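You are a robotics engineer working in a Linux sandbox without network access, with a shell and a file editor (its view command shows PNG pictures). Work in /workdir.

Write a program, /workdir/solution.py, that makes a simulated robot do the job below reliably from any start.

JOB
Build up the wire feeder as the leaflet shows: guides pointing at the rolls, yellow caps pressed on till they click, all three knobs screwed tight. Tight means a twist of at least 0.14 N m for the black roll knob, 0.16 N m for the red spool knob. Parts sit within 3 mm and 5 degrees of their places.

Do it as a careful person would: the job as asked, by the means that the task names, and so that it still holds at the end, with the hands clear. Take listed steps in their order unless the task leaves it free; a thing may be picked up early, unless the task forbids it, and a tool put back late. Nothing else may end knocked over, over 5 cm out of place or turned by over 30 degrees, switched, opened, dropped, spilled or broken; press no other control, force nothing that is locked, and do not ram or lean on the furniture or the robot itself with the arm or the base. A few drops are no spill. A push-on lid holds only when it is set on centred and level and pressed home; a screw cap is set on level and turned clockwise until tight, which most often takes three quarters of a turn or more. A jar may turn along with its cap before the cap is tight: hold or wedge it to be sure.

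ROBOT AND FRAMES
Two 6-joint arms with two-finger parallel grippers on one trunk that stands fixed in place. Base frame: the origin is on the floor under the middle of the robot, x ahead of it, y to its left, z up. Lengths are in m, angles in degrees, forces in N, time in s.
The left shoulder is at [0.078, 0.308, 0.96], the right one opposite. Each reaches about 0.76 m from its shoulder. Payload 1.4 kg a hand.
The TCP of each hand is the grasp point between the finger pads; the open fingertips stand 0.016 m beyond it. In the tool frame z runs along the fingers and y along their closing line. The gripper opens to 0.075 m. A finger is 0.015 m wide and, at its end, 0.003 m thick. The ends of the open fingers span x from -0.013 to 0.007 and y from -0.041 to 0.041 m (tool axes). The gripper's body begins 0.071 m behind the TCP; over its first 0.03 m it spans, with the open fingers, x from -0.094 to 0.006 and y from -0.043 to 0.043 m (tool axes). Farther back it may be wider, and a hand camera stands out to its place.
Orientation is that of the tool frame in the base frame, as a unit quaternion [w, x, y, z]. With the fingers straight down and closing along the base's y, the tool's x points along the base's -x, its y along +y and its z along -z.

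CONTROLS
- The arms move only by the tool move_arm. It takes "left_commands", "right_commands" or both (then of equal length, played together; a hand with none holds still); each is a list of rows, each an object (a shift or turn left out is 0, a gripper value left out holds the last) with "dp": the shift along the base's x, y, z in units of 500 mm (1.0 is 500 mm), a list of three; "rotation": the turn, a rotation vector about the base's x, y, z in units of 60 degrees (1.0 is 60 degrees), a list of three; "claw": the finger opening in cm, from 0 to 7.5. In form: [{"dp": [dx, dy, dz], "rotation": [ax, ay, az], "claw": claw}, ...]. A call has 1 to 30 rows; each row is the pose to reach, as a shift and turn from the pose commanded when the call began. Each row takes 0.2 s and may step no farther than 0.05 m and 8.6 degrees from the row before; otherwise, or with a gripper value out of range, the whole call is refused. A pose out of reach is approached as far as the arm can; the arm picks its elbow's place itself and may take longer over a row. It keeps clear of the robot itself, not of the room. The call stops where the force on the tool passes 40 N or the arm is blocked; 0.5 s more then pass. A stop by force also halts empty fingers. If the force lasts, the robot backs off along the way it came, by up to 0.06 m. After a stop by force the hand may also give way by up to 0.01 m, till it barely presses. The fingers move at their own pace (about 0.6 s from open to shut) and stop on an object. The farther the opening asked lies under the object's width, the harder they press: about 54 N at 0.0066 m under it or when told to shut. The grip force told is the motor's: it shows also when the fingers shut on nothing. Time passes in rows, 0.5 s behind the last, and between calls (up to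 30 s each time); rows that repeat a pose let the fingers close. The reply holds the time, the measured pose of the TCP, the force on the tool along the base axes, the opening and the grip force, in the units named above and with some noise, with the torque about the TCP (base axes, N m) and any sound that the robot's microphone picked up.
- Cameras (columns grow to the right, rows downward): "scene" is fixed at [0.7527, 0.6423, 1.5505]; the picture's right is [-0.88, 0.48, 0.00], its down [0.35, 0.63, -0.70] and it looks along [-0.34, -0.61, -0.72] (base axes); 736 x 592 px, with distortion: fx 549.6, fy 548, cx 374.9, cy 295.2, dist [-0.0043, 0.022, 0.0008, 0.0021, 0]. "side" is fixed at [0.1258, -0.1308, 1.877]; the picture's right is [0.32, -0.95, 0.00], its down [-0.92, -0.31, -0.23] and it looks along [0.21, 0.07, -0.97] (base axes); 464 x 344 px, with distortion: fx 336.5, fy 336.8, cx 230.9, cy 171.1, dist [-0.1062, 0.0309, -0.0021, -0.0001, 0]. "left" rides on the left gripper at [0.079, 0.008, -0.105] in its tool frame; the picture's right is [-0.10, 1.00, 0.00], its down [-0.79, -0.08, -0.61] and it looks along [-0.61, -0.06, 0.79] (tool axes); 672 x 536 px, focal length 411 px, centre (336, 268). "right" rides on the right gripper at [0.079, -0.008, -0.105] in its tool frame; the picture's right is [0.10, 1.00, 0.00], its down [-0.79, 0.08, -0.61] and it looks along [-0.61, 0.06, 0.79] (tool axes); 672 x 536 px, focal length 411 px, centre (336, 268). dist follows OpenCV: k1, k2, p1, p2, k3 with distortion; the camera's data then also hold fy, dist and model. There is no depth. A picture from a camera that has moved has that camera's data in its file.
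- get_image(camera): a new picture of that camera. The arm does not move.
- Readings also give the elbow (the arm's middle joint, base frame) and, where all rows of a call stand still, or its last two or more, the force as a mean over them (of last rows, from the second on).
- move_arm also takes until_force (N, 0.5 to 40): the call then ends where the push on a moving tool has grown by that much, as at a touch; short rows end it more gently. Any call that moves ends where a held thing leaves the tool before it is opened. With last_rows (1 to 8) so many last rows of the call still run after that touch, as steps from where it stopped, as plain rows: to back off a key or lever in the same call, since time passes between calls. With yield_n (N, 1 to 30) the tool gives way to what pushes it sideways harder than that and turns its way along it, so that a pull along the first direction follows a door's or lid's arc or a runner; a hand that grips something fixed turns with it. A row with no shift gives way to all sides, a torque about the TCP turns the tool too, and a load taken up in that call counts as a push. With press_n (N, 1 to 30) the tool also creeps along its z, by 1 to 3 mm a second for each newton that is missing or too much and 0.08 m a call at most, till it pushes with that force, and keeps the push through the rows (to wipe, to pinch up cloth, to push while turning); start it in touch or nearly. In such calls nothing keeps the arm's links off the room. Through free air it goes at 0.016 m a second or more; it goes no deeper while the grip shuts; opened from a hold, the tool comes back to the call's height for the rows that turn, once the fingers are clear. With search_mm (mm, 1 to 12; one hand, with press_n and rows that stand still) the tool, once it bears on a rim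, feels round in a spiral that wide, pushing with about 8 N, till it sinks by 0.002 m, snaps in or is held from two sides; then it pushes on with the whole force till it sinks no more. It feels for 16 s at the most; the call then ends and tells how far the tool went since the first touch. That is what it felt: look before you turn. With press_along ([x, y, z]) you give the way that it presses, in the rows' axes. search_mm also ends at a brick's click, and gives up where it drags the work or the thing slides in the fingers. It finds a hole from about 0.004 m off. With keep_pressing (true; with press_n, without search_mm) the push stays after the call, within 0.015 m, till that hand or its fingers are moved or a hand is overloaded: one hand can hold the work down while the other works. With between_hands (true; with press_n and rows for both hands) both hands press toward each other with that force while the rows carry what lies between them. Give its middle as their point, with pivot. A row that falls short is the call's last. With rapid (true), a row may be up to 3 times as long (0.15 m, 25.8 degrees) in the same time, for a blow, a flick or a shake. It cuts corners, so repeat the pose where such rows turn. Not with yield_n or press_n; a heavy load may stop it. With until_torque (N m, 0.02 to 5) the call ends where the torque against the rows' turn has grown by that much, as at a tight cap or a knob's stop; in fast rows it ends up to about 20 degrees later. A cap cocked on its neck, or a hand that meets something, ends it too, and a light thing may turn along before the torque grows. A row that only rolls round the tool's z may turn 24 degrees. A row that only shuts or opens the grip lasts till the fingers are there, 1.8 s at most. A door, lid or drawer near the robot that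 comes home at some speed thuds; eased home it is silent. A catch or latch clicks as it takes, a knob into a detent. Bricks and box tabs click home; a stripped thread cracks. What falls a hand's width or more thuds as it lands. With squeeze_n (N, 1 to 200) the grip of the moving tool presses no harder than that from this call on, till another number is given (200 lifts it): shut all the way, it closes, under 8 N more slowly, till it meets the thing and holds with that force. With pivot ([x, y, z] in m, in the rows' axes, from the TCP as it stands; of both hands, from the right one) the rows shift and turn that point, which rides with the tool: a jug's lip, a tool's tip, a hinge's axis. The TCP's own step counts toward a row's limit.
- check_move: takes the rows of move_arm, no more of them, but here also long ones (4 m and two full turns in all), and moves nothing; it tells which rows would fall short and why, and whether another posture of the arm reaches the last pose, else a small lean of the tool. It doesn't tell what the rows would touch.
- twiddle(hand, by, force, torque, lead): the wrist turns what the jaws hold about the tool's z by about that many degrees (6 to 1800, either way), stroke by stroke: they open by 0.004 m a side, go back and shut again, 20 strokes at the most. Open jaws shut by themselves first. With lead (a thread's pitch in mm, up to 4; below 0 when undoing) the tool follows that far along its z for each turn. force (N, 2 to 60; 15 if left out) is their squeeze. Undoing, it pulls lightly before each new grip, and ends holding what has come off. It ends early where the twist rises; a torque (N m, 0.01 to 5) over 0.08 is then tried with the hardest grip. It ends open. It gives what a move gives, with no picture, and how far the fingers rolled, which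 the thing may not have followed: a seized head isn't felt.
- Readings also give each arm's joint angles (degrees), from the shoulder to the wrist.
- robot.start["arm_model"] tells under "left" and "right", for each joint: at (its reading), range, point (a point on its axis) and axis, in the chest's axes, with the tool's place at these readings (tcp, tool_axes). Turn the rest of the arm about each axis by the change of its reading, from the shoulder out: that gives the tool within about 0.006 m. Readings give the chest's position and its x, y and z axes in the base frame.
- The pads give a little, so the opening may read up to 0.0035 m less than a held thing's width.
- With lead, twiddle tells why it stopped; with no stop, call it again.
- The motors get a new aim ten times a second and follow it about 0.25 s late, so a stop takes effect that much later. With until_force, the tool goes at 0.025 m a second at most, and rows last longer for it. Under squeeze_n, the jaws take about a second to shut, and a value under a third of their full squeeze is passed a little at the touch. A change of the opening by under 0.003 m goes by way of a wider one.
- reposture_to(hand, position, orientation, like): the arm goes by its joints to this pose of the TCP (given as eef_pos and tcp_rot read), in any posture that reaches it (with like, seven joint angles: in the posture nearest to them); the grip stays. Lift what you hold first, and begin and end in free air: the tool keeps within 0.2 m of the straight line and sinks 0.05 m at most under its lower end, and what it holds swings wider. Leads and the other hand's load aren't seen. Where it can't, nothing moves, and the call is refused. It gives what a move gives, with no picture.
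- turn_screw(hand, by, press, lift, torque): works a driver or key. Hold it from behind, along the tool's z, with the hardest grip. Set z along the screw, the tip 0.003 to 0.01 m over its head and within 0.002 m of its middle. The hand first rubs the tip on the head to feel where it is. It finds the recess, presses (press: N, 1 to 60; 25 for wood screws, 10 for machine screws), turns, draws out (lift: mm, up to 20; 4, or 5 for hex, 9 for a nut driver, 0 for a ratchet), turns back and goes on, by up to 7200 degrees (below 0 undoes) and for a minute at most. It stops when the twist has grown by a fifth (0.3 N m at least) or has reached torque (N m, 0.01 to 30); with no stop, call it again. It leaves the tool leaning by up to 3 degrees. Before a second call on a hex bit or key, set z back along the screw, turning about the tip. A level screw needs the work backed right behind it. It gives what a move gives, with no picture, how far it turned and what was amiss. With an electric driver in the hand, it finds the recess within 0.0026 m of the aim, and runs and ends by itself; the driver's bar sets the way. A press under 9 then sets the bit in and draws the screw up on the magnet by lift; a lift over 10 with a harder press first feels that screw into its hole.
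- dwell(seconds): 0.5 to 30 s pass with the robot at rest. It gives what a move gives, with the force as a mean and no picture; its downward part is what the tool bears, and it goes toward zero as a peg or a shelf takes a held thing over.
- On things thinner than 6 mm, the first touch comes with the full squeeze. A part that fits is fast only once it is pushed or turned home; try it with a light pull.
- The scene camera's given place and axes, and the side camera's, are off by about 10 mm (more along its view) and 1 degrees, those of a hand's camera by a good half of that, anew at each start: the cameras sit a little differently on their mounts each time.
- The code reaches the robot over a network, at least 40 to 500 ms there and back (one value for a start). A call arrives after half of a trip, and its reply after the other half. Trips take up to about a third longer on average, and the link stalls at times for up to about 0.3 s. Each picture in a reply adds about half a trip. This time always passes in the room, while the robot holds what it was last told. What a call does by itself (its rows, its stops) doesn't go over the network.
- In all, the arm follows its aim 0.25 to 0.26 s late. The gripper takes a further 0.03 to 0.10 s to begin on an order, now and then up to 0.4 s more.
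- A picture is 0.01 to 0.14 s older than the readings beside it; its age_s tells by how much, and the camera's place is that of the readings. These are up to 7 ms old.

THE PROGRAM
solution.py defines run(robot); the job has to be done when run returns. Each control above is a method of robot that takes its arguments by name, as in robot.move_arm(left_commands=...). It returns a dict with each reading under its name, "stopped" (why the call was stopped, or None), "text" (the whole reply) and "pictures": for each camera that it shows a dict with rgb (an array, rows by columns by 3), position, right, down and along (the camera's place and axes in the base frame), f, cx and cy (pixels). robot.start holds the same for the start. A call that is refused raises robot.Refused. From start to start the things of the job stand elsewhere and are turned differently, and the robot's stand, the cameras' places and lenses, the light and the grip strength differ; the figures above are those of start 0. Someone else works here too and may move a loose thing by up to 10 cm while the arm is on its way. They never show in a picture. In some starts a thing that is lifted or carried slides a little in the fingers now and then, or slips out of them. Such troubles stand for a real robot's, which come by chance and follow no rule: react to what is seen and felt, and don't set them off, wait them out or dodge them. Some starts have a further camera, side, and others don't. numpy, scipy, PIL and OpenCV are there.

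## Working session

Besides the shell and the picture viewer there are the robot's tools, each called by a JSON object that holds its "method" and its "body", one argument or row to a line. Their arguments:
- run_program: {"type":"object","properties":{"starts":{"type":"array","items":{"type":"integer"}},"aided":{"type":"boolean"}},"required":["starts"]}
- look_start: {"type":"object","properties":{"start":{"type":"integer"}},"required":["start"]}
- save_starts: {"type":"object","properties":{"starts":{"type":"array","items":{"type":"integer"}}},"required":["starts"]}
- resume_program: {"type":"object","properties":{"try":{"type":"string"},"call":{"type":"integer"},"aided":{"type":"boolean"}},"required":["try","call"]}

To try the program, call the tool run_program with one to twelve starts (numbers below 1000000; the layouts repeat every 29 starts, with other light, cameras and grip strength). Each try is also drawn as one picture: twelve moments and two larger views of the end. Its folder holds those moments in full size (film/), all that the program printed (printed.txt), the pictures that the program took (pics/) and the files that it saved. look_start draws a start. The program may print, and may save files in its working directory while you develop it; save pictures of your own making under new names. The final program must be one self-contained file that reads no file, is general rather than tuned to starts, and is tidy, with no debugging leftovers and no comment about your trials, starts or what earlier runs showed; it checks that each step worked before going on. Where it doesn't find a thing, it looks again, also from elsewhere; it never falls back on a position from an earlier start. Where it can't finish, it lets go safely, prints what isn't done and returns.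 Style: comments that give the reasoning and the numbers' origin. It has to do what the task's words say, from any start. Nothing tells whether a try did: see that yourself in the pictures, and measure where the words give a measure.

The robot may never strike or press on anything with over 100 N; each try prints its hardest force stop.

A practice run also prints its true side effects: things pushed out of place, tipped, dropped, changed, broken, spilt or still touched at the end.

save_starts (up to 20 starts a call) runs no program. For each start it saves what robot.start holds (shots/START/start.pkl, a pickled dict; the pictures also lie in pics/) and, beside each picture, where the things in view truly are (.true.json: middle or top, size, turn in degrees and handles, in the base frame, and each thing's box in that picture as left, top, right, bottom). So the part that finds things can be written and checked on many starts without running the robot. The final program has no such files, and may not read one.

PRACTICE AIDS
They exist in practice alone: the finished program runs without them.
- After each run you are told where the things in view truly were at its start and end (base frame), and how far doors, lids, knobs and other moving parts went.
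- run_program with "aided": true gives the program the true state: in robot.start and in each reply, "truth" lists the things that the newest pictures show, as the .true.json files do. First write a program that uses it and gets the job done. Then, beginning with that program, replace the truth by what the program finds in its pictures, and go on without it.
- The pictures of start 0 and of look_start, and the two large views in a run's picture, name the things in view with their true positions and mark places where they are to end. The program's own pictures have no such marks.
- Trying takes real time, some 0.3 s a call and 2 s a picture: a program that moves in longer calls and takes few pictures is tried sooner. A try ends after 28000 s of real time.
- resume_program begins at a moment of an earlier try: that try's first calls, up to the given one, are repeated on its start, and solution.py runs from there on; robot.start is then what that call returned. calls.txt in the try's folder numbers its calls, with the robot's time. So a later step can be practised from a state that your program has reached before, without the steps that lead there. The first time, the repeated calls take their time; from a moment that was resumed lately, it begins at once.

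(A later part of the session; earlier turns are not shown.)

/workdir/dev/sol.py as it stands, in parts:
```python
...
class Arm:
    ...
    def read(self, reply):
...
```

```bash
cd /workdir/src; sed -n 330,600p p7_job.py; cat ../dev/harness.py ../dev/build.py ../dev/ed.py ../dev/rl.py ../dev/mont.py
```

```text
        arm.send([arm.joints])
        arm.go(shift(*(-10 * MM * unit(way))[:2], T[2, 3] + 30 * MM - arm.tool[2, 3]) @ arm.tool)
        self.bench.loose.remove(part)
        self.take_stock(arm.look())

    # ---- fitting

    def line_up(self, arm, seat, goal):
        """Brings the part over its seat and pecks till it drops into the mouth."""
        def peck(aim, stray=(0, 0)):
            heading = yaw_of(arm.part if seat.any_turn < 90 else goal)
            arm.peck(pose(rz(heading), aim + (*stray, 0)))
            self.check_grip(arm)
            trace("peck", arm, shift(*aim) @ spin(heading), np.array(stray) / MM)

        def depth(aim):
            miss = aim - arm.part[:3, 3]
            return miss[2] if norm(miss[:2]) < 4.5 * MM else 0

        mouth = goal[:3, 3] + (0, 0, (seat.mouth - seat.foot) * MM)
        for attempt in range(3):
            self.hover(arm, seat, goal)
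            peck(mouth)
            if depth(mouth) > 3.5 * MM:
                return
            # The camera judges distance worst. With the part resting on the rim beside the mouth,
            # its height is known, and that fixes its place along the line of sight.
            sight = unit((arm.part - arm.tool @ arm.mount)[:3, 3])
            ahead = unit(sight[:2])
            aside = np.array([-ahead[1], ahead[0]])
            for _ in range(3):
                peck(mouth, 3.2 * MM * aside)
                if (arm.part[:2, 3] - mouth[:2]) @ aside > 2.3 * MM:
                    break
            self.check_load(arm)
            rim = arm.part[2, 3] - mouth[2]
            aim = mouth + np.r_[sight[:2] * rim * sight[2] / (sight[2] ** 2 + 0.1), rim]
            trace("rim", rim / MM, (aim - mouth) / MM)
            for n in range(7):
                # The chamfers catch from about 1 mm off. After each miss the aim strays a little more.
                peck(aim, self.random.normal(0, n * (0.2 + 0.1 * attempt) * MM, 2) @ (ahead, 0.6 * aside))
                if 0.8 * MM < depth(aim) < 2.3 * MM:
                    arm.press(3, 1.3 * DEG)
                    trace("shake", arm, shift(*aim) @ spin(yaw_of(arm.part)))
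                if depth(aim) > 2.3 * MM:
                    return
        raise Setback("the part does not find its seat")

    def hover(self, arm, seat, goal):
        """Holds the part upright just over the mouth, as checked by the hand's camera."""
        over = shift(z=(seat.top - seat.foot + 10) * MM) @ goal
        if norm((arm.part - over)[:2, 3]) > 15 * MM:
            self.travel(arm, arm.towards(over @ inv(arm.held)))
        else:
            arm.go(over @ inv(arm.held), dwell=2)
        for _ in range(3):
            self.check_grip(arm)
            self.check_load(arm)
            miss = untwist(inv(over) @ arm.part)
            trace("over", arm, over)
            if norm(miss[:2]) < 3.5 * MM and norm(miss[3:5]) < 1.3 * DEG:
                break
            if arm.solve(goal @ inv(arm.held), -3 * MM) is None:
                raise Setback("the part has shifted too far in the fingers")
            arm.go(over @ inv(arm.held), dwell=2)
        if seat.top > seat.mouth:
            arm.go(shift(z=(seat.mouth - seat.foot + 5) * MM) @ goal @ inv(arm.held), 3 * MM)

    def slide_home(self, arm, seat, goal):
        """Lowers a part that is in its mouth, and works it down where it sticks."""
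        for n in range(8):
            if n % 2:
                arm.press(3, (1.2 + 0.15 * n) * DEG, (2 + 0.5 * n) * DEG)
            else:
                heading = yaw_of(arm.part if seat.any_turn < 90 else goal)
                arm.go(pose(rz(heading), goal[:3, 3] - (0, 0, 2 * MM)) @ inv(arm.held), 3 * MM, until_force=14)
            self.check_grip(arm)
            if n == 3:
                self.check_load(arm)
            trace("slide", arm, goal)
            if arm.part[2, 3] - goal[2, 3] < (1.5 + 0.5 * min(n, 3)) * MM:
                return
        raise Setback("the part sticks on its way down")

    def press_cap(self, arm, goal):
        for force in (8, 13, 18, 22):
            arm.press(force)
            trace("cap", arm, goal, force)
            if any("snap" in sound or "click" in sound for sound in arm.sounds):
                return
        raise Setback("the cap does not click")

    def start_thread(self, arm, goal):
        """Gives a knob its first part of a turn, so that it stays on when let go."""
        arm.press(5)
        trace("pressed", arm, goal)
        axis, T = shift(*arm.part[:3, 3]), arm.tool
        path = (arm.solve(axis @ spin(-a * DEG) @ inv(axis) @ T) for a in range(5, 61, 5))
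        clear = itertools.takewhile(lambda q: q is not None and self.bench.hand_room(arm, arm.tool_at(q), arm.opening + 0.01) > 0, path)
        arm.follow([arm.joints, *clear], force=2)
        trace("first turn", arm, goal)

    def turning_plan(self, seat):
        """The arm and the run of holds, in clockwise order, that turn a knob farthest in one stroke."""
        bench, best = self.bench, (-np.inf, None, None)
        for arm, pitch in itertools.product(self.workers, range(10, 56, 5)):
            # A grip 10 mm above the seat suits the knob all the way down its 8 to 9 mm of thread.
            place = shift(*bench.seated(seat)[:3, 3])
            circle = [Hold(arm.bearing(place[:3, 3]) / DEG + turn, pitch, seat.kind.holds[0][1], 10) for turn in range(98, -99, -7)]
            for fine, run in itertools.groupby(circle, lambda hold: (
                    arm.solve(place @ hold.T, 7 * MM, 5 * DEG) is not None
                    and bench.hand_room(arm, place @ hold.T, hold.width + TURNING_GAP) > 4 * MM)):
                run = list(run)
                if fine and len(run) > 3:
                    best = max(best, (len(run) - pitch / 4, arm, run), key=lambda plan: plan[0])
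        if best[1] is None:
            raise Setback("no arm can turn the knob")
        return best[1:]

    def screw_down(self, seat):
        """Turns a knob clockwise, stroke by stroke, till it is tight."""
        arm, run = self.turning_plan(seat)
        trace("turning", arm.side, len(run), run[0].pitch)
        place, opening = shift(*self.bench.seated(seat)[:3, 3]), run[0].width + TURNING_GAP
        knob = Sighting(1, seat.kind, self.bench.seated(seat, seat.mouth), 0)
        self.bench.loose.append(knob)
        try:
            self.travel(arm, arm.towards(shift(z=33 * MM) @ place @ run[0].T), opening)
        finally:
            self.bench.loose.remove(knob)
        self.align(arm, arm.look())
        self.settle(arm, arm.tool_at(arm.towards(shift(z=30 * MM) @ place @ run[0].T)), 3 * MM)
        arm.go(place @ run[0].T)
        path, turned = [arm.towards(place @ hold.T) for hold in run], 0.0
        while turned < 1.6 * THREAD_TURNS:
            self.settle(arm, place @ run[0].T, 3.5 * MM)
            # With 20 N the pads slip at about 0.3 N m, so that they spare the thread at its end.
            arm.grip(0, squeeze_n=20)
            self.check_width(arm, run[0])
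            start = yaw_of(arm.tool)
            free = arm.follow(path[1:], force=2 if turned < 0.5 else 0, until_torque=0.25)
            stroke = (start - yaw_of(arm.tool) + 1) % (2 * np.pi) - 1
            turned += max(stroke, 15 * DEG) / (2 * np.pi)
            trace("turned", seat, turned, free, arm.torque, arm.opening / MM, apply(inv(place) @ arm.tool, (0, 0, 9 * MM)) / MM)
            self.check_width(arm, run[0])
            if (not free or turned > THREAD_TURNS - 0.4) and self.tighten(arm, place):
                return self.let_go(arm)
            arm.grip(opening)
            arm.follow(path[:max(1, round(stroke / (7 * DEG)))][::-1] + path[:1], dwell=1)
        raise Setback("the knob does not get tight")

    def tighten(self, arm, place):
        """Twists on with the full grip. True if the knob stands up to it."""
        arm.grip(0, squeeze_n=200)
        T = arm.tool
        for lead in np.arange(3, 11) * DEG:
            arm.follow([arm.towards(place @ spin(-lead) @ inv(place) @ T)], dwell=1)
            gave = wrap(yaw_of(T) - yaw_of(arm.tool))
            trace("tighten", lead / DEG, gave / DEG, arm.torque)
            if gave > lead - DEG or gave > 5 * DEG:
                return False
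            if arm.torque > TIGHT:
                return True
        return False

    def carry_out(self, move, seat):
        """Makes one move. True if the part is then seen in its place."""
        arm = move.arm
        trace("move", seat.kind.name, arm.side, move.cost, "HAN"[move.way], getattr(move.hold, "pitch", ""), getattr(move.hold, "width", 0) / MM, move.part.middle / MM, move.goal[:3, 3] / MM)
        if move.way == NEARER:
            self.rake(move)
            return False
        if not self.pick(arm, move.part, move.hold):
            return False
        if move.way == ASIDE:
            self.set_down(arm, move.goal)
            return False
        arm.sounds.clear()
        self.line_up(arm, seat, move.goal)
        if seat.kind in KNOBS:
            self.start_thread(arm, move.goal)
        elif seat.kind is CAP:
            self.press_cap(arm, move.goal)
        else:
            self.slide_home(arm, seat, move.goal)
        self.let_go(arm)
        part = self.on_seat(arm, arm.look(), seat)
        return bool(part and self.is_placed(part, seat)) or self.search(seat, move.goal[:3, 3])

    def back_off(self, arm, ways_home):
        """After a setback: puts what the hand still holds back on the table, and else just lets go."""
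        if arm.load:
            with contextlib.suppress(Setback):
                self.check_grip(arm)
                self.lift(arm)
                hold = min(holds(arm.load), key=lambda hold: norm((hold.T @ arm.held - np.eye(4)).ravel()))
                take = Move(0, ASIDE, arm, Sighting(1, arm.load, arm.part, 0), hold, None)
                for move in sorted(self.bench.ways_aside([take], ways_home), key=lambda move: move.cost)[:1]:
                    return self.set_down(arm, move.goal)
        if arm.claw < arm.opening + MM and arm.tool[2, 3] < self.bench.table + 0.25:
            self.let_go(arm)

    def fit(self, seat):
        """Gets one part onto its seat, however many moves that takes. False if it can't."""
        ways_home = self.bench.ways_home(self.workers, seat)
        last_seen, placed, lost, setbacks = self.bench.seated(seat)[:3, 3], False, False, 0
        for moves in range(24 if ways_home else 0):
            for arm in self.arms:
                arm.correction = np.eye(4)
            try:
                if lost:
                    placed, lost = self.search(seat, last_seen), False
                if not placed:
                    move = self.bench.plan(self.workers, seat.kind, ways_home, max(setbacks, moves - 3) / 2)
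                    if move is None:
                        raise Setback("the part is not found within reach")
                    last_seen = move.part.middle
                    placed = self.carry_out(move, seat)
                if placed:
                    if seat.kind in KNOBS:
                        self.screw_down(seat)
                    trace("done", seat)
                    return True
            except Setback as setback:
                print(f"{seat.kind.name}: {setback}")
                for arm in self.workers:
                    if arm.load:
                        last_seen = np.r_[arm.part[:2, 3], self.bench.table]
                    self.back_off(arm, ways_home)
                lost, setbacks = True, setbacks + 1
                if setbacks > 7:
                    break
        return False

    def get_ready(self):
        """Finds the feeder, calibrates the arms on it and takes stock of the parts."""
        for arm in self.arms:
            arm.find_mount(Picture(self.robot.start["pictures"][arm.side]))
            arm.rest()
            self.park(arm)
        if not self.find_feeder():
            raise Setback("the feeder's plate is not found")
        for arm in self.arms:
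            if self.calibrate(arm):
                self.workers.append(arm)
                for _, pic in self.survey(arm):
                    self.take_stock(pic)
        trace("stock", self.bench)

    def work(self):
        try:
            self.get_ready()
            # Each step builds on those before it, so the first one that fails ends the job.
            for seat in itertools.takewhile(self.fit, SEATS):
                self.bench.fitted.append(seat)
        except Setback as setback:
            print(setback)
        for arm in self.arms:
            with contextlib.suppress(Setback):
                self.park(arm)
        missing = [seat.kind.name for seat in SEATS[len(self.bench.fitted):]]
        print("Not done: " + ", ".join(missing) if missing else "The wire feeder is built up.")


def run(robot):
    Job(robot).work()
import pickle as _pickle, time as _time, traceback as _tb, sys as _sys
LOG=[];G={};U=np.array([1e3]*3+[1/DEG]*3)
np.set_printoptions(precision=1,suppress=True,linewidth=220)
def note(tag,**kw): LOG.append(dict(kind='note',tag=tag,**kw))
class Logged:
    def __init__(s,r):
        s._r=r;s.start=r.start;s.Refused=r.Refused;s.n=s.pics=s.t=0;s.truth=r.start.get('truth');s._log('start',{},r.start)
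    def _log(s,name,kw,o):
        d={k:v for k,v in o.items() if k!='pictures'};d['pictures']={c:{k:v for k,v in p.items() if k!='rgb'} for c,p in (o.get('pictures') or {}).items()}
        if not d['pictures']: d.pop('truth',None)
        LOG.append(dict(kind=name,kw=kw,o=d,n=s.n));s.t=o.get('t',s.t);s.pics+=name=='get_image'
        if o.get('stopped') or o.get('heard') or 'out of reach' in o.get('text',''): trace('!!',name,(o.get('stopped') or '')[:110],o.get('heard'),'OOR'*('out of reach' in o['text']))
    def __getattr__(s,name):
        def f(**kw):
            s.n+=1
            try: o=getattr(s._r,name)(**kw)
            except s.Refused as e: LOG.append(dict(kind=name,kw=kw,refused=str(e),n=s.n));trace('!! refused',name,str(e)[:150]);raise
            s._log(name,kw,o);s.truth=o.get('truth') or s.truth;return o
        return f
def _true(kind,p):
    ts=[t for t in G['r'].truth or [] if t['name']==kind.name]
    return min(ts,key=lambda t:norm(np.array(t['centre'])-p)) if ts else None
def TRUEZ(kind,T): return _true(kind,T[:3,3])['foot_top_z'][0]
def _f(x):
    if isinstance(x,(float,np.floating)):return f'{x:.2f}'
    if isinstance(x,np.ndarray):return '['+' '.join(f'{v:.1f}' for v in x.ravel())+']'
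    return str(x)
def trace(tag,*a):
    a=list(a);r=G.get('r')
    if tag=='seen': p=a[0];note('seen',part=p.kind.name,P=p.T,score=p.score);return
    if tag=='stock': a=[len(a[0].loose)]+[(k.name,n) for k in KINDS if (n:=sum(p.kind is k for p in a[0].loose)-sum(s.kind is k for s in SEATS))]
    if tag=='turned': t=_true(a[0].kind,G['job'].bench.seated(a[0])[:3,3]);a[0]=t and f"z{(t['foot_top_z'][0]-.782)*1e3:.0f} y{t['yaw']:.0f} t{t['tilt']}"
    if tag=='done': t=_true(a[0].kind,G['job'].bench.seated(a[0])[:3,3]);a=[a[0].kind.name,t and (t['centre'],t['yaw'],t['tilt'])]
    if a and isinstance(a[0],Arm):
        arm,T=a[:2];P=arm.part;Rb=rz(-arm.bearing(T[:3,3]));tl=Rb@P[:3,2];e=np.r_[Rb@(P[:3,3]-T[:3,3]),tl[:2],wrap(yaw_of(P)-yaw_of(T))]*U;t=_true(arm.load,P[:3,3]);o=arm.reply
        note('where',what=tag,part=arm.load.name,e=e,t=t,P=P,H=arm.held,rest=a[2:],T=T)
        a=[e,'F',np.array(o[arm.side+'_wrist_force']),'tz',o[arm.side+'_torque'][2],'lead',(arm.command-arm.q)/DEG,t and f"true z{(t['foot_top_z'][0]-.782)*1e3:.0f} y{t['yaw']:.0f} t{t['tilt']}"]+a[2:]
    print(f'{r.t:.0f}s c{r.n} p{r.pics-1}' if r else '',tag,*map(_f,a),file=G['out'],flush=True)
_send=Arm.send
def _s(self,commands,claw=None,**o):
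    r=_send(self,commands,claw,**o);note('sent',side=self.side,q=self.q,cmd=self.command,tool=self.tool);return r
Arm.send=_s
_look=Arm.look
def _l(self,*a,**k):
    p=_look(self,*a,**k);b=G['job'].bench
    note('look',side=self.side,q=self.q,cmd=self.command,T=p.T,mount=self.mount,opening=self.opening,plate=self.calibration.plate,load=self.load and self.load.name,held=self.held,leaflet=b.leaflet,fitted=len(b.fitted));return p
Arm.look=_l
_init=Job.__init__
def _i(self,robot): G['job']=self;_init(self,robot)
Job.__init__=_i
_run=run
class _Tee:
    def write(s,x): _sys.__dict__['_so'].write(x);G['out'].write(x)
    def flush(s):pass
def run(robot):
    G['out']=open('out.txt','w');_sys._so=_sys.stdout;_sys.stdout=_Tee();t=_time.time();r=G['r']=Logged(robot)
    try:_run(r)
    except Exception:print(_tb.format_exc()[-700:])
    finally:
        _pickle.dump(LOG,open('log.pkl','wb'));print('fitted',len(G['job'].bench.fitted),'real',round(_time.time()-t),'cpu',round(_time.process_time()));_sys.stdout=_sys._so;G['out'].close()
import glob,sys,re
src=''.join(open(f).read() for f in sorted(glob.glob('/workdir/src/p*.py')))
clean=re.sub(r'^ *trace\(.*\n','',src,flags=re.M)
open('/workdir/dev/sol.py','w').write(clean)
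if sys.argv[1:]==['final']: open('/workdir/solution.py','w').write(clean)
elif len(sys.argv)>1: open('/workdir/solution.py','w').write(src+''.join('\n'+open(f).read() for f in sys.argv[1:]))
def sub(f,*pairs):
    p='/workdir/src/'+f if not f.startswith('/') else f;s=open(p).read()
    for a,b in zip(pairs[::2],pairs[1::2]):
        assert s.count(a)==1,(s.count(a),a);s=s.replace(a,b)
    open(p,'w').write(s)
def between(f,a,b,new):
    p='/workdir/src/'+f;s=open(p).read();i=s.index(a);j=s.index(b,i) if b else len(s);open(p,'w').write(s[:i]+new+s[j:])
import pickle,glob,cv2,numpy as np,os
from sol import *
np.set_printoptions(precision=2,suppress=True,linewidth=220)
U=np.array([1e3]*3+[1/DEG]*3)
def rdir(n,start='*'): return glob.glob(f'/workdir/runs/{int(n):03d}_start{start}')[0]
def load(n,start='*'):
    d=rdir(n,start);L=pickle.load(open(d+'/log.pkl','rb'))
    fs=sorted([f for f in glob.glob(d+'/pics/*.png') if not f.split('/')[-1].startswith('000_')],key=lambda f:int(f.split('/')[-1].split('_')[0]))
    P=[]
    for i,e in enumerate(L):
        if e['kind']=='get_image':
            e['file']=fs[len(P)];P.append(e);e['i']=i
            if L[i+1].get('tag')=='look': e.update({k:v for k,v in L[i+1].items() if k not in('kind','tag')})
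            e['notes']=[]
            for x in L[i+2:]:
                if x['kind']!='note':break
                e['notes'].append(x)
    return L,P
def getpic(e):
    d=dict(list(e['o']['pictures'].values())[0]);d['rgb']=cv2.imread(e['file'])[:,:,::-1];p=Picture(d);p.T0=p.T
    if 'T' in e: p.T=e['T'];p.in_front=[(finger_shape(e['opening']),inv(e['mount']))]
    return p
def draw(pic,items,box=None,z=2,gamma=0.75):
    x0,y0,x1,y1=box or (0,0,pic.rgb.shape[1],pic.rgb.shape[0])
    im=cv2.warpAffine((255*(pic.rgb[:,:,::-1]/255.)**gamma).astype(np.uint8),np.array([[z,0,-x0*z],[0,z,-y0*z]],float),(int((x1-x0)*z),int((y1-y0)*z)),flags=cv2.INTER_CUBIC)
    for sh,T in items:
        for p in (edge_points(pic,sh,T)[1]-[x0,y0])*z: cv2.circle(im,tuple(np.round(p).astype(int).tolist()),1 if z>2.5 else 0,(255,0,255),-1)
    return im
def crop(pic,sh,T,size=300,pad=6,items=None,text=None):
    uv=pic.pixels(apply(T,np.vstack([s[2] for s in sh.solids])));c=(uv.max(0)+uv.min(0))/2;r=np.ptp(uv,axis=0).max()/2+pad
    im=cv2.resize(draw(pic,[(sh,T)] if items is None else items,(c[0]-r,c[1]-r,c[0]+r,c[1]+r),size/(2*r)),(size,size))
    if text: cv2.putText(im,text,(3,14),0,.45,(0,255,255),1)
    return im
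import sys,cv2,numpy as np,os
def mont(files,out,cols=3,scale=1.0,rot=False):
    ims=[]
    for f in files:
        im=cv2.imread(f) if isinstance(f,str) else f
        if rot: im=im[::-1,::-1].copy()
        if scale!=1: im=cv2.resize(im,None,fx=scale,fy=scale,interpolation=cv2.INTER_AREA if scale<1 else cv2.INTER_CUBIC)
        if ims: im=cv2.resize(im,ims[0].shape[1::-1])
        if isinstance(f,str): cv2.putText(im,os.path.basename(f)[:-4],(4,16),0,0.5,(0,255,255),1)
        ims.append(im)
    while len(ims)%cols: ims.append(ims[0]*0)
    cv2.imwrite(out,np.vstack([np.hstack(ims[i:i+cols]) for i in range(0,len(ims),cols)]))
if __name__=='__main__':
    mont(sys.argv[5:],sys.argv[1],int(sys.argv[2]),float(sys.argv[3]),sys.argv[4]=='r')
```

View /workdir/start0/pics/000_scene.png

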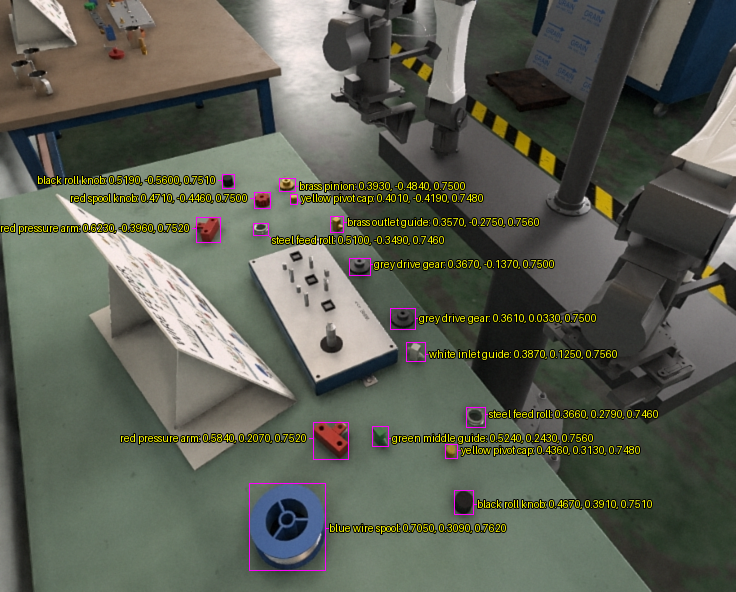

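```bash
cd /workdir/dev; python build.py harness.py; python -c "import ast;ast.parse(open('/workdir/solution.py').read())"; python -m pyflakes sol.py 2>&1 | head; df -h /workdir | tail -1; du -sh /workdir/runs
```

```text
python3.13: No module named pyflakes
/dev/vda        252G  2.1G   80G   3% /
573M	/workdir/runs
```

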